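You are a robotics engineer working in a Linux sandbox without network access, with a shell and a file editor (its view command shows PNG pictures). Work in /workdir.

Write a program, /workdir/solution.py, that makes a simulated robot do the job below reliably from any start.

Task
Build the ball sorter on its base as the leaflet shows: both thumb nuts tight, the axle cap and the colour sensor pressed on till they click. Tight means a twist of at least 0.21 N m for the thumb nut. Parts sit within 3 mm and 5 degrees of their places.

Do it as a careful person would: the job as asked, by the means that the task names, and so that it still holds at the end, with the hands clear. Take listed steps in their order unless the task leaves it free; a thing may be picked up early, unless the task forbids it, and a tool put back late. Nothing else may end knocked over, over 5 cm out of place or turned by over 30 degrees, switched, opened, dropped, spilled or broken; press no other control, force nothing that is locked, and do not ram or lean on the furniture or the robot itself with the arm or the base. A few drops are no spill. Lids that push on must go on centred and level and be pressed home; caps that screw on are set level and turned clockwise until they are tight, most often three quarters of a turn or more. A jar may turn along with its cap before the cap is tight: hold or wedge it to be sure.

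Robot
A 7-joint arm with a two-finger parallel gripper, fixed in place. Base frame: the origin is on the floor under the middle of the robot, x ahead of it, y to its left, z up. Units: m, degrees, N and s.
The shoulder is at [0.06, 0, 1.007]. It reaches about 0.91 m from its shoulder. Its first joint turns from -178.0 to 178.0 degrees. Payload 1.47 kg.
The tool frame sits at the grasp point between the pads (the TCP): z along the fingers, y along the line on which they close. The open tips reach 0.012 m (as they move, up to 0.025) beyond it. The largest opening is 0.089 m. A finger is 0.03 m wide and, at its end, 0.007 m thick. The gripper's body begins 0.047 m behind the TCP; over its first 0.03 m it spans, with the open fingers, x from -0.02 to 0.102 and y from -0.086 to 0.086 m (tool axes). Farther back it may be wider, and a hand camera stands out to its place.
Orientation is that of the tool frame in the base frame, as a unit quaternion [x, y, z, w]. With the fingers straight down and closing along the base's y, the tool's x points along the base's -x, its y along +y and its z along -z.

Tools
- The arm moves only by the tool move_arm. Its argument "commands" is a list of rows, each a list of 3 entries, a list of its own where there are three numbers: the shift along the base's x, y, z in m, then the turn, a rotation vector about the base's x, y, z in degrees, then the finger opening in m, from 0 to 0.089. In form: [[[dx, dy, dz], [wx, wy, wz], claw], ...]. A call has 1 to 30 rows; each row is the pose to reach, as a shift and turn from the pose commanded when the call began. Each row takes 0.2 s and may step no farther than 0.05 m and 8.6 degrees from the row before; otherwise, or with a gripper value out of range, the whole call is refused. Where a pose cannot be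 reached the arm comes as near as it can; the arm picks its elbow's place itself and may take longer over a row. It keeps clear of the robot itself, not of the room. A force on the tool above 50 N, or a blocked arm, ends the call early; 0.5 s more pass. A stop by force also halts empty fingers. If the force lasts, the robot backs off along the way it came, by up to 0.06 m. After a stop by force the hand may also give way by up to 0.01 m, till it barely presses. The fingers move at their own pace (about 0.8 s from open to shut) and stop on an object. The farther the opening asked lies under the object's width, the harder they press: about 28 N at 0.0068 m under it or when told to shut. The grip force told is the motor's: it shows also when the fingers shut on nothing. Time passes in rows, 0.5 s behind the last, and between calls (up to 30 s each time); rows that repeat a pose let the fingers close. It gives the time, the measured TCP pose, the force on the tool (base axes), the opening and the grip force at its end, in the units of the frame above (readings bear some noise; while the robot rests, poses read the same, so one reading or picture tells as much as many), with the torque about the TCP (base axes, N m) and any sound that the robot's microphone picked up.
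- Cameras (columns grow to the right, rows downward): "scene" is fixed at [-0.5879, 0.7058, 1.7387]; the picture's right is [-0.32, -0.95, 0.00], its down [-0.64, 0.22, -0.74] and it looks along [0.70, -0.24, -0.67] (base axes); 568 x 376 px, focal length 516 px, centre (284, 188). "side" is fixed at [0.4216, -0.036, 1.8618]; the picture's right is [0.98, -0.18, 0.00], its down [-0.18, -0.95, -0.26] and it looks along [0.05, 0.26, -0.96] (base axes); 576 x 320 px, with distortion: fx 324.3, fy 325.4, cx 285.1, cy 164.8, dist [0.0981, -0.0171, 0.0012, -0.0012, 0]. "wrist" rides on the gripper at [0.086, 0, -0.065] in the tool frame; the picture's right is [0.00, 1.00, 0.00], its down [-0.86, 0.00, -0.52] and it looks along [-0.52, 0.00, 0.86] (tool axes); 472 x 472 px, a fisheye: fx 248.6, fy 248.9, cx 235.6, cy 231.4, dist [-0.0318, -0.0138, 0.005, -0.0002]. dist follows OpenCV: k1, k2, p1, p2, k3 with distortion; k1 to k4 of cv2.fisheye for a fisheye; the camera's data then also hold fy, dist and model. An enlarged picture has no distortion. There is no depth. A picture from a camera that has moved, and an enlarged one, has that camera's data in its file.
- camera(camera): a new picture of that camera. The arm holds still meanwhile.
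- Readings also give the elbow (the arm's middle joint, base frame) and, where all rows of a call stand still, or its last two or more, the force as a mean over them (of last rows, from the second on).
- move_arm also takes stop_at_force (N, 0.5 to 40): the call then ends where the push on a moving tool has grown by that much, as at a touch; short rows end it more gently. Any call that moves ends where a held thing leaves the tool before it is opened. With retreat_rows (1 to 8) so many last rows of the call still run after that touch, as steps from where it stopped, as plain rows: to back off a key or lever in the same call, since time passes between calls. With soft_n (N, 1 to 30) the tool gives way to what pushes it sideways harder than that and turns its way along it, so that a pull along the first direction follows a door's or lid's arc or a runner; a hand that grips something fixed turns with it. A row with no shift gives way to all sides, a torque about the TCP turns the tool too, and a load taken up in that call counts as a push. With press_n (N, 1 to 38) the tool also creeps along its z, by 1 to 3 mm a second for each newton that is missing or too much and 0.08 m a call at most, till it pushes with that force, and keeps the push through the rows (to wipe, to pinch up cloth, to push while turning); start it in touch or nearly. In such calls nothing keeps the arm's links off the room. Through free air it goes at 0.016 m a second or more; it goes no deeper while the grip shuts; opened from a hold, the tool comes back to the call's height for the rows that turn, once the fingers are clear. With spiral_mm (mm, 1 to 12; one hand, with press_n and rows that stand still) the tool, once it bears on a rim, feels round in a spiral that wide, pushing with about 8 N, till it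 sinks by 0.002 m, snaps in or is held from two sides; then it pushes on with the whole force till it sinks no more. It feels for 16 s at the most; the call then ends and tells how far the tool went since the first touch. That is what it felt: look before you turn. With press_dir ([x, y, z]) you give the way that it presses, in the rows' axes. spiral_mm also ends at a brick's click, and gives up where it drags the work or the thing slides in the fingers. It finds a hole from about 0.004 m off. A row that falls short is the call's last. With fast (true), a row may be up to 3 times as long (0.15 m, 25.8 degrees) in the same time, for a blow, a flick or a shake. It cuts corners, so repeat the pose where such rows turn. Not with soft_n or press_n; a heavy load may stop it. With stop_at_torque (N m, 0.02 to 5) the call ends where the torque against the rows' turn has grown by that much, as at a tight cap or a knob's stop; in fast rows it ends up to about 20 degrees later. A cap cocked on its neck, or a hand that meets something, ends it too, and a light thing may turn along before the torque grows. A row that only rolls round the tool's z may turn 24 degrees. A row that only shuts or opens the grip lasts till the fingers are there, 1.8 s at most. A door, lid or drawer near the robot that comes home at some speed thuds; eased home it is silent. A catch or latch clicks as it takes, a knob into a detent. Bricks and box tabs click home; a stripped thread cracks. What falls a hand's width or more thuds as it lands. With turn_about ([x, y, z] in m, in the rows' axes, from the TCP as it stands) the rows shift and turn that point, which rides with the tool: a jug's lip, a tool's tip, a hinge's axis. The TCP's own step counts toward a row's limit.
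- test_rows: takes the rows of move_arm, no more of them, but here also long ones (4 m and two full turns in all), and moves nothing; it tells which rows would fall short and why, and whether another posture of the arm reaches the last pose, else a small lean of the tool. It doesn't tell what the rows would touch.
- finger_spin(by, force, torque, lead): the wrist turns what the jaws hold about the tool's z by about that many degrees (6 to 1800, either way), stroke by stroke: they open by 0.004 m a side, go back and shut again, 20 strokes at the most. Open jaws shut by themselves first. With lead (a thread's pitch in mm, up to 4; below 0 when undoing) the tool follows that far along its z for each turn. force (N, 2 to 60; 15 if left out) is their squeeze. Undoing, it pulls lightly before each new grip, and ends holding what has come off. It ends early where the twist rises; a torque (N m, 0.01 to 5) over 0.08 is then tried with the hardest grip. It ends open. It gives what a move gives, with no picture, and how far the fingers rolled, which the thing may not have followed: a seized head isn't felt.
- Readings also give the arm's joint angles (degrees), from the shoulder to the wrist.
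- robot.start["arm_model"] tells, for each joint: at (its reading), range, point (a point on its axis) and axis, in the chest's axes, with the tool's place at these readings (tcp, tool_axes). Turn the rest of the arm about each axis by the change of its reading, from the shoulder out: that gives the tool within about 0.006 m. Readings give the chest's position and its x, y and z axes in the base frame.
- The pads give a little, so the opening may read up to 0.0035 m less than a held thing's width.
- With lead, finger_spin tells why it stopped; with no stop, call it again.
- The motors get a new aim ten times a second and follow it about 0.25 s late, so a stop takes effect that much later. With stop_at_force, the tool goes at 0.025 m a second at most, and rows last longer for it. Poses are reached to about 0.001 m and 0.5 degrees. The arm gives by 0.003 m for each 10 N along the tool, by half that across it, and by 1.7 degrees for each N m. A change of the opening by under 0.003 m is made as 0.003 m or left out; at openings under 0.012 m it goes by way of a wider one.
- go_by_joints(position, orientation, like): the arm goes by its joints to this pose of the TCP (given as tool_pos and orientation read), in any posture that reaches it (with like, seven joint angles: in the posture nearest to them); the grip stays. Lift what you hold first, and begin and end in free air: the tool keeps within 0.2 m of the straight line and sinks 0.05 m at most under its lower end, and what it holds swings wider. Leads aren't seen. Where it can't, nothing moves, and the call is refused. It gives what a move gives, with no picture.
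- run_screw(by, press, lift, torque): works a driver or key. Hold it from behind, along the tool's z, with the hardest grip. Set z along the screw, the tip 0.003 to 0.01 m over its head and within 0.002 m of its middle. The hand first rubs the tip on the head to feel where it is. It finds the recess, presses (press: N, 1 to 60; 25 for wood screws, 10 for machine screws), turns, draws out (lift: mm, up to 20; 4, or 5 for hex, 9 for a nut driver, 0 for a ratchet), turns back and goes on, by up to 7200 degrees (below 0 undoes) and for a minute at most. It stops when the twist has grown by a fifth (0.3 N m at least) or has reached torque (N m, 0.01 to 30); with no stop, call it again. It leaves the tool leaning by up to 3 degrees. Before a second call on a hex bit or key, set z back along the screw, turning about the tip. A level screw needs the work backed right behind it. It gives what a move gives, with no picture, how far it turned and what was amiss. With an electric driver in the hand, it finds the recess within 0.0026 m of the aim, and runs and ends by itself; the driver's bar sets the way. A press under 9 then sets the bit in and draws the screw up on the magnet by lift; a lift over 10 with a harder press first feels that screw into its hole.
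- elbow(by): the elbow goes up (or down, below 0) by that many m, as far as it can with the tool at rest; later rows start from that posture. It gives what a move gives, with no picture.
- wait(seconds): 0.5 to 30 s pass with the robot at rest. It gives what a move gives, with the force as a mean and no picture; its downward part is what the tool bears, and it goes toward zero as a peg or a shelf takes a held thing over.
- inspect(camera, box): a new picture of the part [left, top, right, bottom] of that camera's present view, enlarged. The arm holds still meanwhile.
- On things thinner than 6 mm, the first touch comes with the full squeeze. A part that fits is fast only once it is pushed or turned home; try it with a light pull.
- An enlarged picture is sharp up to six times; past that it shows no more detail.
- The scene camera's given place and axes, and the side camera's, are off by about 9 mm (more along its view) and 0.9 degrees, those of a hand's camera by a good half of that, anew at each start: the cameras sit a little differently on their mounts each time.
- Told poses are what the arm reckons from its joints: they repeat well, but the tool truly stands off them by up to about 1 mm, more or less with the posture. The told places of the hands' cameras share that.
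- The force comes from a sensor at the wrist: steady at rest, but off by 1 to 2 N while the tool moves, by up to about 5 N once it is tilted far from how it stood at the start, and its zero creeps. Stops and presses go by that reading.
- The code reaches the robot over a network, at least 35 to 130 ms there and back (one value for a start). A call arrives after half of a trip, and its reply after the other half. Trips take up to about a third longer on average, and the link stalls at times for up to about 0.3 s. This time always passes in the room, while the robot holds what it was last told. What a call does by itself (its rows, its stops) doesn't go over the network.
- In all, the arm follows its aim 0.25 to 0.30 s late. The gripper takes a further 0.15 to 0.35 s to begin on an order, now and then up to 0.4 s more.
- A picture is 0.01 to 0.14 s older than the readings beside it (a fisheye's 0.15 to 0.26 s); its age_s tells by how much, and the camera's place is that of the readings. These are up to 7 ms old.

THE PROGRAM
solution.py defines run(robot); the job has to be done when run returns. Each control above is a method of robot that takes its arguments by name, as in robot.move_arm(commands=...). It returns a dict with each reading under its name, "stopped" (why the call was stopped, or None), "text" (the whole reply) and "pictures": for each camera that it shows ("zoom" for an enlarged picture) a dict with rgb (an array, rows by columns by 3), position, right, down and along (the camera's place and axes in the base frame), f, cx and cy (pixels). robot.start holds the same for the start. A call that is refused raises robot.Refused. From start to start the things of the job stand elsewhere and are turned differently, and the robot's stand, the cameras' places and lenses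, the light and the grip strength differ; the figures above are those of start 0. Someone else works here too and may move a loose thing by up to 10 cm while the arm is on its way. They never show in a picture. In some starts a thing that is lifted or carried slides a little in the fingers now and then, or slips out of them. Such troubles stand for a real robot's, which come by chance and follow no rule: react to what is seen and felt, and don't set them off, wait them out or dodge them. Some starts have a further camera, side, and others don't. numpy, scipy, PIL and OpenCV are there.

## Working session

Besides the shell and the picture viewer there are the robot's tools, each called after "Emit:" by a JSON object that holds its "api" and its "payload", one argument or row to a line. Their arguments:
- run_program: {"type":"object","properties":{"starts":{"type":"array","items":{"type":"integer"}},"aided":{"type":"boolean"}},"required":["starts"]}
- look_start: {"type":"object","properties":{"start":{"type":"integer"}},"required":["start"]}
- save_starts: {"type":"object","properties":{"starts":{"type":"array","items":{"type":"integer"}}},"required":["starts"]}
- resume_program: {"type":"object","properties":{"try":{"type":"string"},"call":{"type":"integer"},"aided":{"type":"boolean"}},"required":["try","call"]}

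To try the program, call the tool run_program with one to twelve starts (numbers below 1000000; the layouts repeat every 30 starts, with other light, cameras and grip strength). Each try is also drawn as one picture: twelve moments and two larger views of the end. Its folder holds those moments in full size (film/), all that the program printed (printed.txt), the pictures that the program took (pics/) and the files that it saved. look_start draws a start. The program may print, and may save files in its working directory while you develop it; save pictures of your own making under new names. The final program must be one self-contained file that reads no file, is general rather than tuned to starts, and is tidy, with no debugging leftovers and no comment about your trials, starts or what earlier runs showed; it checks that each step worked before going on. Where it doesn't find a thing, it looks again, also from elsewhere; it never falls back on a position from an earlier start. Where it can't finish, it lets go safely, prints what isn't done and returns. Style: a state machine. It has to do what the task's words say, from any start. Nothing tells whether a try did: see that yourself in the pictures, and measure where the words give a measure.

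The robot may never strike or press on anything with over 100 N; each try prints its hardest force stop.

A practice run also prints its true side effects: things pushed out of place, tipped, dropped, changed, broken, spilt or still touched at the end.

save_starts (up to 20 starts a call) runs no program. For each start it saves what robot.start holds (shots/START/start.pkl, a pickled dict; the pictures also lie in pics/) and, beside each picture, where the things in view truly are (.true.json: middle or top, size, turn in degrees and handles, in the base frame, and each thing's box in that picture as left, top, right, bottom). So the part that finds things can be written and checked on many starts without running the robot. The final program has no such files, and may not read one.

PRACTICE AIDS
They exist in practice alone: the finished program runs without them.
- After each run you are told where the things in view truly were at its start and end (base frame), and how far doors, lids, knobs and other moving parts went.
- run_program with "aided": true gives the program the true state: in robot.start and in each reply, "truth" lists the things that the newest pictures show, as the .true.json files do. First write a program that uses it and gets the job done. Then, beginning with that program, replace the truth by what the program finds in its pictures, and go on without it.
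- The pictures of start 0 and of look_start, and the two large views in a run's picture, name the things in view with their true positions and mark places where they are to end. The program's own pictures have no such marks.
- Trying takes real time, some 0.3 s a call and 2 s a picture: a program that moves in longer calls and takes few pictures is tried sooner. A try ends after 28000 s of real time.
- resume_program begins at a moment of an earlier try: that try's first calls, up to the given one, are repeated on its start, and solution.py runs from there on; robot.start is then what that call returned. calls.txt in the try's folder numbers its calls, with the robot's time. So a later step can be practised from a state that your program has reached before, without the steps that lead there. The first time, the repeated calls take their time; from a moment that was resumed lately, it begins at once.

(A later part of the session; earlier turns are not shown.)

View /workdir/tmp/a.png

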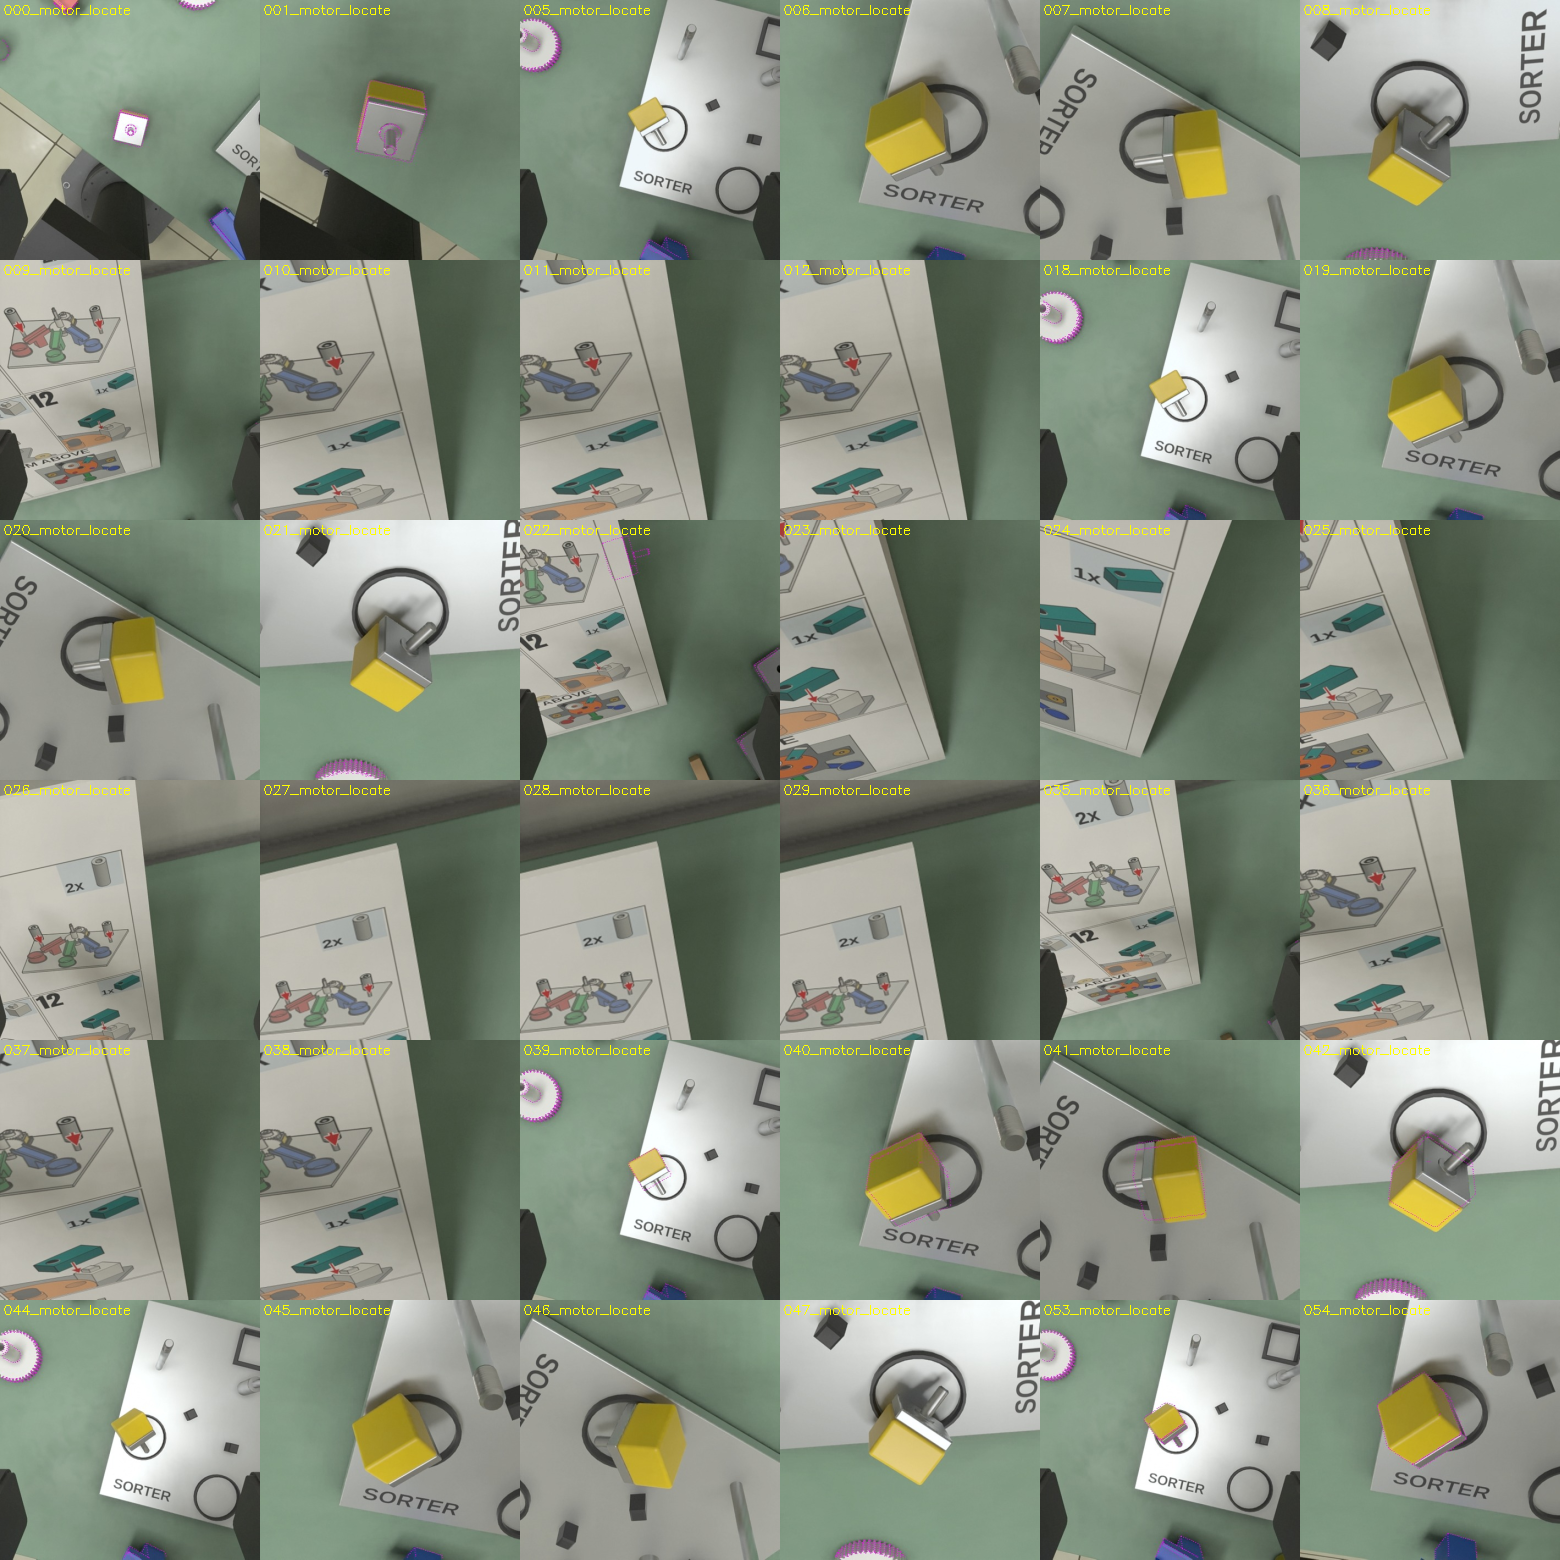

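```bash
cd /workdir && wc -l dev/*.py && cat dev/room.py
```

```text
   194 dev/arm.py
    23 dev/build.py
    93 dev/dbg.py
     8 dev/ed.py
   200 dev/find.py
   260 dev/geo.py
   561 dev/job.py
   190 dev/kit.py
    18 dev/load.py
    45 dev/measure.py
    13 dev/mont.py
    22 dev/offline.py
   163 dev/plan.py
   211 dev/room.py
     7 dev/show.py
   188 dev/sight.py
    14 dev/x1.py
    28 dev/x2.py
     9 dev/x3.py
    22 dev/x4.py
    27 dev/x5.py
    22 dev/x6.py
    22 dev/x7.py
    68 dev/xlib.py
  2408 total
from itertools import product
from find import *

STAND_HEIGHT = 0.014
WORK_AREA = (0.5, 0.17)
ROOM_CORNER, WALL_HEIGHT = (0.6, 0.44), 1.5


class Relief:
    """The height of the things on the table and of the two walls at its back and its right end, on a grid of 1 mm."""
    SIZE = 1700

    def __init__(self, base, floor, clouds):
        self.origin, self.floor = base[:2, 3] - self.SIZE / 2 * MM, floor
        heights = np.full((self.SIZE, self.SIZE), WALL_HEIGHT, np.float32)
        indoors = apply(base, rectangle(4, 4, 0) + (*ROOM_CORNER, 0) - (2, 2, 0))
        cv2.fillConvexPoly(heights, ((indoors[:, :2] - self.origin) / MM).astype(np.int32)[:, ::-1].copy(), floor)
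        self.heights, self.distances = {0: heights.ravel()}, None
        for cloud in clouds:
            np.maximum.at(self.heights[0], self.cells(cloud), cloud[:, 2].astype(np.float32))

    def cells(self, points):
        return ((points[:, :2] - self.origin) / MM).astype(int).clip(0, self.SIZE - 1) @ (self.SIZE, 1)

    def above(self, point, half, height):
        """A grid of points round the given one, from the table up to `height` over the things near."""
        grid = np.mgrid[-half:half:0.005, -half:half:0.005, 0.005:0.2:0.005].reshape(3, -1).T + (*point[:2], self.floor)
        return grid[grid[:, 2] < self.tops(12)[self.cells(grid)] + min(height, 0.04)]

    def room(self, point):
        """How far the point is from anything that stands on the table."""
        if self.distances is None:
            bare = (self.heights[0] < self.floor + MM).reshape(self.SIZE, -1)
            self.distances = cv2.distanceTransform(bare.view(np.uint8), cv2.DIST_L2, 3).ravel() * MM
        return self.distances[self.cells(point[None])[0]]

    def tops(self, margin):
        if margin not in self.heights:
            reach = cv2.getStructuringElement(cv2.MORPH_ELLIPSE if margin > 1 else cv2.MORPH_RECT, (2 * margin + 1,) * 2)
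            self.heights[margin] = cv2.dilate(self.heights[0].reshape(self.SIZE, -1), reach).ravel()
        return self.heights[margin]

    def gap(self, points, margin):
        """How far the points could sink before any of them comes within `margin` mm of the side of a thing, or on top."""
        return float(np.min(points[:, 2] - self.tops(margin)[self.cells(points)]))


@dataclass(eq=False)
class Sighting:
    """A loose part; it is `free` where it lies on something other than the table, at any height and slant."""
    kind: Kind
    pose: np.ndarray
    score: float = 0.0
    free: bool = False

    @property
    def middle(self):
        return apply(self.pose, self.kind.middle)

    @property
    def upright(self):
        return self.pose[2, 2] > 0.94

    def overlaps(self, other):
        return np.linalg.norm((self.middle - other.middle)[:2]) < 0.35 * (self.kind.size[:2].min() + other.kind.size[:2].min())


class Room:
    """What is known of the table: the base with the parts fitted so far, the leaflet and the loose parts.

    A spot is a place where something lies; it lists the parts that this may be, the likeliest first.
    Parts stand upright, unless their kind is among the `upset`.
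    """

    def __init__(self, base, palette):
        self.base, self.palette = base, palette
        self.table = base[2, 3] - BASE_HEIGHT
        self.leaflet = None
        self.fitted = {}
        self.spots, self.upset = [], set()
        self.stand = np.zeros((0, 3))

    def wanted(self):
        return [step.kind for step in STEPS if step not in self.fitted]

    def carrier(self, step):
        return next((T for other, T in self.fitted.items() if other.kind is step.carrier), np.eye(4))

    def place(self, step):
        place = self.carrier(step) @ step.place
        if step.kind is SMALL_GEAR:
            large = next(T for other, T in self.fitted.items() if other.kind is LARGE_GEAR)
            tooth = wrap(heading(large[:, 0]) - 90, LARGE_GEAR.period) / LARGE_GEAR.period
            place = pose(place[:3, 3], (0.5 - tooth) * SMALL_GEAR.period - 90)
        return self.base @ place

    def assembly(self):
        return sum((step.kind.rough.moved(T) for step, T in self.fitted.items()), BASE)

    def fixtures(self):
        leaflet = [] if self.leaflet is None else [(LEAFLET, self.leaflet)]
        return [(BASE, self.base)] + leaflet + [(step.kind.rough, self.base @ T) for step, T in self.fitted.items()]

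    def relief(self, without=None, plus=()):
        sightings = [s for spot in self.spots if without not in spot for s in spot if s.score > 0.8 * spot[0].score]
        things = self.fixtures() + [(s.kind.shape, s.pose) for s in sightings + list(plus)]
        return Relief(self.base, self.table, [apply(T, shape.cloud()) for shape, T in things] + [self.stand])

    def scenery(self, picture):
        return grown(silhouette(picture, np.vstack([shape.triangles(T) for shape, T in self.fixtures()])), 2)

    def judge(self, pictures, scenery, kind, T, free):
        """Fits a guess to all pictures that show it; its score is None where none does."""
        scores = [rate(p, self.palette, kind, T, known) for p, known in zip(pictures, scenery)]
        views = [p for p, score in zip(pictures, scores) if score is not None]
        if len(views) > 1:
            T = refit(views, kind, T, free)
            scores = [rate(p, self.palette, kind, T, known) for p, known in zip(pictures, scenery)]
        scores = [score for score in scores if score is not None]
        return Sighting(kind, T, np.mean(scores) if scores else None, free)

    def observe(self, pictures):
        """Brings the spots that the pictures show up to date."""
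        scenery = [self.scenery(p) for p in pictures]
        unseen, sightings = [], []
        for spot in self.spots:
            again = [self.judge(pictures, scenery, s.kind, s.pose, s.free) for s in spot]
            if again[0].score is None:
                unseen.append(spot)
            else:
                sightings += again
        for picture, known in zip(pictures, scenery):
            masks, clear = self.palette.masks(picture), ~known & ~grown(screened(picture), 3)
            for kind in dict.fromkeys(self.wanted()):
                for rest in kind.rests if kind in self.upset else kind.rests[:1]:
                    rest = raised(rest, self.table + (STAND_HEIGHT / 2 if kind is DECK else 0))
                    level = np.quantile(apply(rest, kind.shape.points)[:, 2], (0, 1)) @ (0.3, 0.7)
                    for point in blobs(picture, masks[kind.colour] & clear, masks["table"], kind, level):
                        sightings += [self.judge(pictures, scenery, kind, T, kind is DECK)
                                      for T in fit_near(picture, kind, point, rest)
                                      if (rate(picture, self.palette, kind, T, known) or 0) > FOUND / 2]
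        self.spots = unseen
        self.record(sightings)

    def record(self, sightings):
        fresh = []
        for s in sorted((s for s in sightings if (s.score or 0) > FOUND * 0.7), key=lambda s: -s.score):
            spot = next((spot for spot in fresh if spot[0].overlaps(s)), None)
            if spot is None:
                fresh.append([s])
            elif all(other.kind is not s.kind for other in spot) and s.score > 0.6 * spot[0].score:
                spot.append(s)
        fresh = [new for new in fresh if not any(new[0].overlaps(old[0]) and new[0].score < 0.8 * old[0].score for old in self.spots)]
        self.spots = fresh + [old for old in self.spots if not any(new[0].overlaps(old[0]) for new in fresh)]

    def strange(self, picture, kind):
        """Weighs each pixel by whether an edge there may be the lost part's: it has that colour and belongs to no known thing."""
        pixel = pixel_size(picture, picture.on_plane(picture.size / 2, self.table))
        known = np.zeros(picture.rgb.shape[:2], bool)
        for shape, T in [(self.assembly(), self.base)] + [(s.kind.rough, s.pose) for s in self.loose()]:
            u, v = picture.outline(shape, T, 3)[2].round().astype(int).T
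            known[v, u] = True
        hidden = screened(picture) | silhouette(picture, LEAFLET.triangles(self.leaflet))
        coloured = grown(self.palette.masks(picture)[kind.colour], 0.002 / pixel) & ~grown(hidden, 4)
        return (coloured * np.where(grown(known, 0.0018 / pixel), 0.25, 1)).astype(np.float32)

    def hunt(self, pictures, kind, point, seats):
        """Looks for a part that may have come down near the point in any attitude, on or against other things."""
        relief, scenery = self.relief(), [self.scenery(p) for p in pictures]
        focus = [self.strange(p, kind) for p in pictures]
        spots = likely_points(pictures, focus, kind, relief.above(point, 0.13, 0.6 * kind.size.max()))
        spots += [apply(T, kind.middle) for T in seats if np.linalg.norm((T[:3, 3] - point)[:2]) < 0.1]
        guesses = seats + [T for spot in spots for T in fit_any(pictures, focus, kind, spot)]
        sightings = [self.judge(pictures, scenery, kind, T, True) for T in guesses]
        cloud = kind.rough.cloud(0.004)
        sightings = [s for s in sightings if (s.score or 0) > FOUND * 1.3 and relief.gap(apply(s.pose, cloud), 3) < 0.005
                     and novelty(pictures, focus, kind, s.pose) > 0.5]
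        self.debug = sightings  #D
        best = max(sightings, key=lambda s: s.score, default=None)
        if best:
            self.spots = [spot for spot in self.spots if not (spot[0].overlaps(best) and spot[0].score < FOUND * 1.6)] + [[best]]

    def clearings(self, near):
        """Places on the table with room round them, the best first."""
        relief, places = self.relief(), []
        for x, y in product(*(np.arange(-half, half + 0.001, 0.02) for half in WORK_AREA)):
            point = apply(self.base, (x, y, -BASE_HEIGHT))
            cost = 0.06 * np.linalg.norm(point - near) + max(abs(radius(point) - 0.48) - 0.08, 0)
            places.append((cost - min(relief.room(point), 0.12), point))
        return [point for _, point in sorted(places, key=lambda place: place[0])]

    def loose(self):
        """The sightings that best account for all parts not yet fitted."""
        kinds = self.wanted()
        table = [[next((s for s in spot if s.kind is kind and s.score > FOUND), None) for spot in self.spots] for kind in kinds]
        scores = np.array([[s.score if s else 0 for s in row] for row in table]).reshape(len(kinds), -1)
        return [table[i][j] for i, j in zip(*linear_sum_assignment(-scores)) if table[i][j]]

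    def misses(self, kind, score=FOUND):
        return sum(s.kind is kind and s.score > score for s in self.loose()) < self.wanted().count(kind)

    def forget(self, sighting):
        self.spots = [spot for spot in self.spots if sighting not in spot]

    def trace_stand(self, pictures):
        """Notes the wooden bars that the deck plate lies on."""
        parts = [s.kind.rough.triangles(s.pose) for spot in self.spots for s in spot]
        for picture in pictures:
            known = self.scenery(picture) | grown(silhouette(picture, np.vstack(parts + picture.blockers)), 4)
            wood = cv2.erode((self.palette.masks(picture)["orange"] & ~known).view(np.uint8), np.ones((3, 3), np.uint8))
            self.stand = np.vstack([self.stand, picture.on_plane(np.argwhere(wood)[:, ::-1], self.table + STAND_HEIGHT)])
```

```bash
cd /workdir && cat dev/kit.py && cat dev/geo.py
```

```text
from dataclasses import dataclass
from geo import *


def gear(teeth, tip, root, hub, bore, height, plain=False):
    """A spur gear with a tooth on its x axis; `plain` leaves the teeth out."""
    top = lathe([(hub, 10), (hub, height - 1), (hub - 1, height), (bore, height), (bore, 10)], True, 24)
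    if plain:
        return lathe([((tip + root) / 2, 0), ((tip + root) / 2, 10)]) + top
    a = ((np.arange(teeth)[:, None] + (-0.325, -0.12, 0.12, 0.325)) * 2 * np.pi / teeth).ravel()
    xy = np.tile([root, tip, tip, root], teeth)[:, None] * np.stack([np.cos(a), np.sin(a)], axis=1)
    n = 4 * teeth
    return loft([np.c_[xy, np.zeros(n)], np.c_[xy, np.full(n, 10)], circle(bore, 10, n), circle(bore, 0, n)], True) + top


def chute():
    """A trough that falls toward +x, on a square post."""
    def floor(x):
        return 36.9 - 0.24 * x
    section = [(-9, 13), (-12, 13), (-12, 0), (12, 0), (12, 13), (9, 13), (9, 3), (-9, 3)]
    top = rectangle(24, 24, 0)
    top[:, 2] = floor(top[:, 0]) + 1
    return (loft([np.array([(x, y, floor(x) + z) for y, z in section]) for x in (-33.7, 33.3)])
            + loft([rectangle(24, 24, 0), top]))


def deck():
    half = [(62, -62), (62, -22), (116, -22), (116, 22), (62, 22), (62, 82)]
    rim = np.array(half + [(-x, y) for x, y in half[::-1]], float)
    shape = loft([np.c_[rim, np.zeros(12)], np.c_[rim, np.full(12, 8)]]) + mark(circle(8.6, 8, 24))
    for angle in (-50, 0, 50):
        shape += mark(circle(8.1, 8, 24)).at(y=-42).turned(angle)
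    for side in (-1, 1):
        shape += mark(circle(4.4, 8, 24)).at(x=98 * side) + peg(10, 8, 23, 1.2).at(y=76).turned(35 * side)
    return shape


def disc():
    shape = lathe([(54, 0), (54, 14), (12, 14), (12, 28), (4.3, 28), (4.3, 0)], True, 60)
    for angle in range(0, 360, 90):
        shape += mark(circle(8.3, 14, 24)).at(x=42).turned(angle)
    return shape


def motor():
    def body(z, inset):
        corner = np.array([(16 - inset, 14.55 - inset, z), (15.45 - inset, 15.45 - inset, z), (14.55 - inset, 16 - inset, z)])
        return np.vstack([apply(pose(yaw=a), corner) for a in range(0, 360, 90)])
    return (loft([body(0, 1.45), body(0.55, 0.55), body(1.45, 0), body(21.3, 0), body(22.2, 0.5)]) + block(31, 31, 22.2, 28)
            + lathe([(5.65, 28), (5.65, 28.65)], n=20) + lathe([(3, 29), (3, 44.8), (2.3, 45.5)], n=16))


def base():
    shape = block(255, 224.2, -9.5, 0).at(y=-42.5)
    for angle in (-50, 0, 50):
        shape += (tube(25.5, 22.7, 0, 3.8).at(y=-125) + peg(10, 0, 15, 1.2).at(y=-68)).turned(angle)
    shape += loft([rectangle(39, 39, 0), rectangle(39, 39, 8), rectangle(33, 33, 8), rectangle(33, 33, 0)], True).at(y=42.5)
    shape += lathe([(8, 0), (8, 29), (4, 29), (4, 99), (3, 99), (3, 108), (2, 109)], n=20)
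    for side in (-1, 1):
        shape += lathe([(4, 0), (4, 85)], n=20).at(x=98 * side)
    return shape


def feed_tube():
    return block(29, 22, 0, 30).at(x=3.5) + tube(12, 8.7, 17, 46, 28).at(x=34) + block(5, 10, 18, 30).at(x=20.3)


@dataclass
class Grip:
    """Where the pads may close, in mm: over (x, y), between two heights, along `across` (None: any direction).

    A leaning hand reaches up to `under` below the lower height, so that more than a corner of each pad bears.
    """
    width: float
    low: float
    high: float
    across: float = None
    x: float = 0.0
    y: float = 0.0
    cost: float = 0.0
    under: float = 0.0


@dataclass(eq=False)
class Kind:
    """A sort of part. Its frame sits at the foot of its bore or socket; it looks alike every `period` degrees.

    The `spare` grips serve only to move it about on the table. `rough` is a gear's shape without the teeth.
    """
    name: str
    colour: str
    shape: Shape
    period: float
    grips: list
    spare: list = ()
    rough: Shape = None

    def __post_init__(self):
        self.toothed, self.round = self.rough is not None, self.period < 90
        self.rough = self.rough or self.shape
        low, high = self.shape.points.min(0), self.shape.points.max(0)
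        self.middle, self.size = (low + high) / 2, high - low
        self.footings = self.rough.footings()
        self.rests = self.attitudes(sorted(self.footings, key=lambda down: down[2]), 8)
        ball = [pose(yaw=yaw)[:3, :3] @ pose(turn=(0, tilt, 0))[:3, 2] for tilt in range(0, 181, 10) for yaw in range(0, 360, 10)]
        self.tilts = self.attitudes([-rest[2, :3] for rest in self.rests] + ball, 11 if self.round or self.size.max() > 0.1 else 19)

    def attitudes(self, downs, apart):
        """Poses on a level floor with those directions pointing down, at least `apart` degrees from one another."""
        found = []
        for down in downs:
            side = 0 if self.round or down[2] ** 2 > 0.999 else (heading(down) + 1) % self.period - 1
            T = pose(turn=(0, slant(-down[2]), 0)) @ pose(yaw=-side)
            heights = apply(T, self.shape.points)[:, 2]
            likely = np.ptp(heights) < 0.085 and (T[2, 2] > 0 or self.size.max() < 0.2)
            if likely and all(slant(T[2, :3] @ other[2, :3]) > apart for other in found):
                found.append(raised(T, -heights.min()))
        return found


ROUND = 0
BASE_HEIGHT = 0.012
BASE = base()
LEAFLET = block(420, 297, -3, 0).at(y=148.5).moved(pose((0, 0, 0.002), turn=(60, 0, 0)))
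SOCKET = mark(rectangle(12.8, 12.8, 0), -1)
COLOURS = {"red": -50, "green": 0, "blue": 50}

MOTOR = Kind("motor", "mixed", motor(), 90, [Grip(32, 10.5, 27, 0), Grip(32, 10.5, 27, 90)])
LARGE_GEAR = Kind("large gear", "white", gear(44, 28.5, 26, 8, 4.3, 42), 360 / 44, [Grip(16, 21, 41)], [Grip(56.5, 0, 10)],
                  gear(44, 28.5, 26, 8, 4.3, 42, plain=True))
SMALL_GEAR = Kind("small gear", "white", gear(24, 16.1, 13.5, 7.5, 3.3, 20), 360 / 24, [Grip(15, 11.5, 19)],
                  [Grip(31.5, 0, 10)], gear(24, 16.1, 13.5, 7.5, 3.3, 20, plain=True))
CHUTES = {c: Kind(c + " chute", c, chute(), 360, [Grip(24, 22, 48, 90)], [Grip(24, 1, 22, 0), Grip(67, 34, 52, 0, cost=3)])
          for c in COLOURS}
CUPS = {c: Kind(c + " cup", c, lathe([(21.2, 0), (22, 0.8), (22, 28), (19, 28), (19, 4)]), ROUND,
                [Grip(44, 9, 28)], [Grip(44, 1, 28)])
        for c in COLOURS}
PILLAR = Kind("pillar", "grey", lathe([(12, 0), (12, 62), (5.7, 62), (4.5, 60.8), (4.5, 0)], True, 28), ROUND,
              [Grip(23.5, 38, 62)], [Grip(23.5, 22, 50)])
DECK = Kind("deck plate", "grey", deck(), 360,
            [Grip(44, 0, 8, 90, side * x, cost=(x - 82) / 10, under=12) for side in (-1, 1) for x in (82, 90, 100)],
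            [Grip(10, 9, 22, 35 * side + turn, -43.6 * side, 62.3, 3 - turn / 30) for side in (-1, 1) for turn in (0, 90)])
NUT = Kind("thumb nut", "yellow", tube(9.3, 4.3, 0, 6, 20) + tube(14.95, 4.3, 6, 18, 24), ROUND, [Grip(29.6, 6, 18)])
DISC = Kind("pocket disc", "orange", disc(), 90, [Grip(24, 15.5, 28)])
CAP = Kind("axle cap", "black", lathe([(10, 0), (10, 15.8), (9.5, 16.7), (8.6, 17.2)]) + mark(circle(4.4, 0, 20), -1),
           ROUND, [Grip(20, 4, 17)], [Grip(20, 1, 17)])
BRACKET = Kind("sensor bracket", "white", block(29, 22, 0, 30).at(x=3.5) + peg(10, 30, 40, 1.2).at(x=9) + SOCKET, 360,
               [Grip(22, 10, 30, 90, 3.5), Grip(29, 10, 30, 0, 3.5, cost=0.5)])
SENSOR = Kind("colour sensor", "teal", block(45, 22, 0, 20).at(x=11.5) + lathe([(5, 20), (5, 20.8)], n=20).at(x=25) + SOCKET, 360,
              [Grip(22, 4, 20, 90, 4), Grip(45, 4, 20, 0, 11.5, cost=1.0)], [Grip(22, 1, 20, 90, 11.5), Grip(45, 1, 20, 0, 11.5)])
FEED = Kind("feed tube", "black", feed_tube() + SOCKET, 360, [Grip(22, 10, 30, 90, 1), Grip(24, 32, 46, None, 34, cost=2.0)],
            [Grip(57, 17, 30, 0, 17.5)])
HOPPER = Kind("hopper", "white", lathe([(15.5, 0), (15.5, 16), (12.2, 16), (28, 42), (24.7, 42), (8.9, 16), (8.9, 12), (12.3, 12),
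                                        (12.3, 0)], True), ROUND, [Grip(55, 28, 42)], [Grip(31, 1, 15)])


@dataclass(eq=False)
class Step:
    """One part to fit: its place (mm, degrees) on the part of an earlier step or on the base, and what secures it."""
    kind: Kind
    place: np.ndarray
    carrier: Kind = None
    finish: str = None

    def met(self, offset):
        """Tells whether a part with that offset from its place counts as fitted."""
        turn = 0 if self.kind.round else wrap(heading(offset[:, 0]), self.kind.period)
        return np.linalg.norm(offset[:3, 3]) < 0.0028 and slant(offset[2, 2]) < 4 and abs(turn) < 4.5


def seat(x=0.0, y=0.0, z=0.0, yaw=0.0, turn=0.0):
    return pose(yaw=turn) @ pose(np.array([x, y, z]) * MM, yaw)


STEPS = [
    Step(MOTOR, seat(y=42.5)),
    Step(LARGE_GEAR, seat(z=29)),
    Step(SMALL_GEAR, seat(z=29), MOTOR),
    *[Step(CHUTES[c], seat(y=-68, yaw=-90, turn=angle)) for c, angle in COLOURS.items()],
    *[Step(CUPS[c], seat(y=-125, turn=angle)) for c, angle in COLOURS.items()],
    *[Step(PILLAR, seat(x=x)) for x in (-98, 98)],
    Step(DECK, seat(z=62)),
    *[Step(NUT, seat(x=x, z=70), finish="screw") for x in (-98, 98)],
    Step(DISC, seat(z=70.5, yaw=35)),
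    Step(CAP, seat(z=99.5), finish="click"),
    Step(BRACKET, seat(y=76, z=8, yaw=-90, turn=-35), DECK),
    Step(SENSOR, seat(x=9, z=30), BRACKET, "click"),
    Step(FEED, seat(y=76, z=8, yaw=-90, turn=35), DECK),
    Step(HOPPER, seat(x=34, z=34), FEED, "rest"),
]
import cv2
import numpy as np
from scipy.optimize import least_squares, linear_sum_assignment
from scipy.spatial import ConvexHull
from scipy.spatial.transform import Rotation

MM = 0.001


def pose(shift=(0, 0, 0), yaw=0.0, turn=None):
    T = np.eye(4)
    T[:3, :3] = Rotation.from_rotvec((0, 0, yaw) if turn is None else turn, degrees=True).as_matrix()
    T[:3, 3] = shift
    return T


def apply(T, points):
    return np.asarray(points, float) @ T[:3, :3].T + T[:3, 3]


def inverse(T):
    return np.linalg.inv(T)


def unit(v):
    return v / (np.linalg.norm(v, axis=-1, keepdims=True) + 1e-12)


def wrap(angle, period=360.0):
    return (angle + period / 2) % period - period / 2


def heading(v):
    return float(np.degrees(np.arctan2(v[1], v[0])))


def slant(cosine):
    return float(np.degrees(np.arccos(np.clip(cosine, -1, 1))))


def angle_of(T):
    return slant((np.trace(T) - 2) / 2)


def raised(T, dz):
    return pose((0, 0, dz)) @ T


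def about(frame, move):
    """The move, given along the axes of a frame, as seen from outside that frame."""
    return frame @ move @ inverse(frame)


def meeting(starts, ends):
    """The point nearest to the lines through each start and its end."""
    across = [np.eye(3) - np.outer(ray, ray) for ray in unit(np.subtract(ends, starts))]
    return np.linalg.lstsq(np.vstack(across), np.concatenate([A @ end for A, end in zip(across, ends)]), rcond=0.02)[0]


class Shape:
    """A triangle mesh that knows the two face normals at each of its edges."""

    def __init__(self, points, faces, edges, normals):
        self.points, self.faces, self.edges, self.normals = points, faces, edges, normals
        self.sharp = np.sum(normals[:, 0] * normals[:, 1], axis=1) < 0.8
        self.clouds = {}

    def __add__(self, other):
        n = len(self.points)
        return Shape(np.vstack([self.points, other.points]), np.vstack([self.faces, other.faces + n]),
                     np.vstack([self.edges, other.edges + n]), np.vstack([self.normals, other.normals]))

    def moved(self, T):
        return Shape(apply(T, self.points), self.faces, self.edges, self.normals @ T[:3, :3].T)

    def at(self, x=0.0, y=0.0, z=0.0, yaw=0.0):
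        return self.moved(pose(np.array([x, y, z]) * MM, yaw))

    def turned(self, yaw):
        return self.at(yaw=yaw)

    def triangles(self, T):
        return apply(T, self.points)[self.faces]

    def footings(self):
        """The directions that can point down while the shape lies still."""
        corners = self.points[self.faces]
        volumes = np.linalg.det(corners)
        centre = volumes @ corners.sum(axis=1) / 4 / volumes.sum()
        normals, offsets = np.split(ConvexHull(self.points).equations, [3], axis=1)
        feet = centre - normals * (normals @ centre[:, None] + offsets)
        return normals[(normals @ feet.T + offsets).max(axis=0) < 0.00002]

    def cloud(self, spacing=0.002):
        """Points all over the surface."""
        if spacing not in self.clouds:
            patches = []
            for corners in self.points[self.faces]:
                lengths = np.linalg.norm(np.roll(corners, 1, 0) - np.roll(corners, 2, 0), axis=1)
                a, b, c = np.roll(corners, -lengths.argmin(), 0)
                s, t = (np.linspace(0, 1, int(n / spacing) + 2) for n in (lengths.max(), lengths.min()))
                patches.append((a + s[:, None, None] * (b - a + t[:, None] * (c - b))).reshape(-1, 3))
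            points = np.vstack(patches)
            cells = np.round(points / spacing * 2).astype(np.int64) @ (1, 1 << 20, 1 << 40)
            self.clouds[spacing] = points[np.unique(cells, return_index=True)[1]]
        return self.clouds[spacing]


def loft(rings, hollow=False):
    """Skins counter-clockwise rings (mm) from the bottom up; a hollow body returns to its first ring."""
    m, n = len(rings), len(rings[0])
    points, faces = np.vstack(rings) * MM, []
    for r in range(m if hollow else m - 1):
        a, b = r * n, (r + 1) % m * n
        for i in range(n):
            j = (i + 1) % n
            faces += [(a + i, a + j, b + j), (a + i, b + j, b + i)]
    if not hollow:
        cap = [f for i in range(n // 2 - 1) for f in ((i, i + 1, n - 2 - i), (i, n - 2 - i, n - 1 - i))]
        faces += [f[::-1] for f in cap] + [tuple(k + (m - 1) * n for k in f) for f in cap]
    faces = np.array(faces)
    corner = points[faces]
    normal = np.cross(corner[:, 1] - corner[:, 0], corner[:, 2] - corner[:, 0])
    if not hollow:
        ends = normal[-2 * len(cap):].reshape(2, -1, 3)
        ends[:] = ends.sum(axis=1, keepdims=True)
    normal = unit(normal)
    sides = {}
    for face, nrm in zip(faces.tolist(), normal):
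        for k in range(3):
            sides.setdefault(tuple(sorted((face[k], face[k - 1]))), []).append(nrm)
    edges = [e for e, s in sides.items() if len(s) == 2 and s[0] @ s[1] < 0.9995]
    return Shape(points, faces, np.array(edges), np.array([sides[e] for e in edges]))


def circle(radius, z, n=36):
    a = np.arange(n) * 2 * np.pi / n
    return np.stack([radius * np.cos(a), radius * np.sin(a), np.full(n, float(z))], axis=1)


def rectangle(length, width, z):
    return np.array([(sx * length / 2, sy * width / 2, z) for sx, sy in ((1, -1), (1, 1), (-1, 1), (-1, -1))], float)


def lathe(profile, hollow=False, n=36):
    return loft([circle(r, z, n) for r, z in profile], hollow)


def tube(outer, inner, z0, z1, n=36):
    return lathe([(outer, z0), (outer, z1), (inner, z1), (inner, z0)], True, n)


def block(length, width, z0, z1):
    return loft([rectangle(length, width, z0), rectangle(length, width, z1)])


def peg(side, z0, z1, chamfer):
    tip = side - 2 * chamfer
    return loft([rectangle(side, side, z0), rectangle(side, side, z1 - chamfer), rectangle(tip, tip, z1)])


def mark(ring, facing=1.0):
    """A flat outline, such as the mouth of a hole, on a face that looks up (1) or down (-1)."""
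    n = len(ring)
    return Shape(ring * MM, np.zeros((0, 3), int), np.array([(i, (i + 1) % n) for i in range(n)]),
                 np.tile([[0, 0, facing], [0, 0, 0]], (n, 1, 1)))


class Picture:
    """A picture without distortion; `told` is the camera's pose as the robot gives it."""

    def __init__(self, data):
        self.rgb = data["rgb"]
        self.f, self.centre = data["f"], np.array([data["cx"], data["cy"]]) - 0.5
        self.size = np.array(self.rgb.shape[1::-1])
        self.told = pose(data["position"])
        self.told[:3, :3] = Rotation.from_matrix(np.stack([data["right"], data["down"], data["along"]], 1)).as_matrix()
        self.camera = self.told
        self.tone = cv2.GaussianBlur(np.log(self.rgb.astype(np.float32) + 40), (0, 0), 0.9)
        self.tool, self.blockers, self.maps = None, [], {}

    def pixels(self, local):
        return local[..., :2] / np.maximum(local[..., 2:], 1e-3) * self.f + self.centre

    def project(self, points):
        return self.pixels(apply(inverse(self.camera), points))

    def rays(self, uv):
        uv = np.asarray(uv, float)
        return np.concatenate([(uv - self.centre) / self.f, np.ones(uv.shape[:-1] + (1,))], -1) @ self.camera[:3, :3].T

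    def on_plane(self, uv, z):
        ray = self.rays(uv)
        return self.camera[:3, 3] + ray * (z - self.camera[2, 3]) / np.minimum(ray[..., 2:], -1e-3)

    def hidden(self, local, triangles):
        """Tells which points lie behind any of the triangles (all in the camera's frame)."""
        normal = np.cross(triangles[:, 1] - triangles[:, 0], triangles[:, 2] - triangles[:, 0])
        reach = np.sum(normal * triangles[:, 0], axis=1)
        flat, uv = self.pixels(triangles), self.pixels(local)
        use = (reach < 0) & (flat.max(1) > uv.min(0)).all(1) & (flat.min(1) < uv.max(0)).all(1)
        triangles, normal, reach = triangles[use], normal[use], reach[use]
        inside = np.ones((len(local), len(triangles)), bool)
        for k in range(3):
            inside &= local @ np.cross(triangles[:, k - 1], triangles[:, k]).T <= 0
        return (inside & ((local * (1 - 0.0006 / local[:, 2:])) @ normal.T < reach)).any(1)

    def outline(self, shape, T, spacing):
        """Samples the visible edges of a shape: which edge, where on it, the pixel and the edge's normal there."""
        to_camera = inverse(self.camera)
        V = apply(to_camera @ T, shape.points)
        a, b = V[shape.edges[:, 0]], V[shape.edges[:, 1]]
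        front = np.einsum("eki,ei->ek", shape.normals @ (to_camera @ T)[:3, :3].T, a + b) < 0
        rim = front[:, 0] != front[:, 1]
        shown = np.flatnonzero((rim | (shape.sharp & front.any(1))) & (a[:, 2] > 0.02) & (b[:, 2] > 0.02))
        run = self.pixels(b[shown]) - self.pixels(a[shown])
        length = np.linalg.norm(run, axis=1) + 1e-9
        ends = np.cumsum(length)
        spot = np.arange(spacing / 2, ends[-1] if len(ends) else 0, spacing)
        k = np.searchsorted(ends, spot)
        edge, t = shown[k], 1 - (ends[k] - spot) / length[k]
        local = a[edge] + (b[edge] - a[edge]) * t[:, None]
        uv, normal = self.pixels(local), unit(run[k])[:, ::-1] * (1, -1)
        keep = np.flatnonzero(((uv > 3) & (uv < self.size - 4)).all(1))
        if len(keep):
            triangles = [V[shape.faces]] + [apply(to_camera, tri) for tri in self.blockers]
            keep = keep[~self.hidden(local[keep], np.vstack(triangles))]
        return edge[keep], t[keep], uv[keep], normal[keep]

    def slopes(self, uv, normal, reach):
        """The change of colour across each sample, at whole pixels up to `reach` on either side."""
        if not len(uv):
            return np.zeros((0, 2 * reach + 3))
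        steps = np.arange(-reach - 2, reach + 3)[None, :, None]
        profile = 0
        for side in (-2, 0, 2):
            at = ((uv + side * normal[:, ::-1] * (1, -1))[:, None] + steps * normal[:, None]).astype(np.float32)
            profile = profile + cv2.remap(self.tone, at[..., 0], at[..., 1], cv2.INTER_LINEAR,
                                          borderMode=cv2.BORDER_REPLICATE) / 3
        change = profile[:, 2:] - profile[:, :-2]
        grey = change.mean(2, keepdims=True)
        return np.sqrt(grey[..., 0] ** 2 + 3 * np.mean((change - grey) ** 2, axis=2))

    def match(self, uv, normal, reach):
        """Finds the likeliest picture edge across each sample: its offset and a weight."""
        slope = self.slopes(uv, normal, reach)
        mid = slope[:, 1:-1]
        offsets = np.arange(-reach, reach + 1)
        strength = np.where((mid >= slope[:, :-2]) & (mid > slope[:, 2:]), mid ** 2 / (mid ** 2 + 0.05 ** 2), 0)
        best = np.argmax(strength * np.exp(-(offsets / (reach + 0.5)) ** 2), axis=1)
        rows = np.arange(len(uv))
        left, top, right = (slope[rows, best + k] for k in range(3))
        fine = np.clip((left - right) / (2 * np.minimum(left - 2 * top + right, -1e-6)), -0.5, 0.5)
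        offset, weight = offsets[best] + fine, strength[rows, best]
        if reach <= 4:
            gap = (uv + offset[:, None] * normal)[:, None] - uv[None]
            across = np.abs(np.sum(gap * normal[None], axis=2))
            rival = (np.sum(gap ** 2, axis=2) - across ** 2 < 9) & (np.abs(normal @ normal.T) > 0.9)
            weight[(rival & (across < np.abs(offset)[:, None] - 0.6)).any(1)] = 0
        return offset, weight
```

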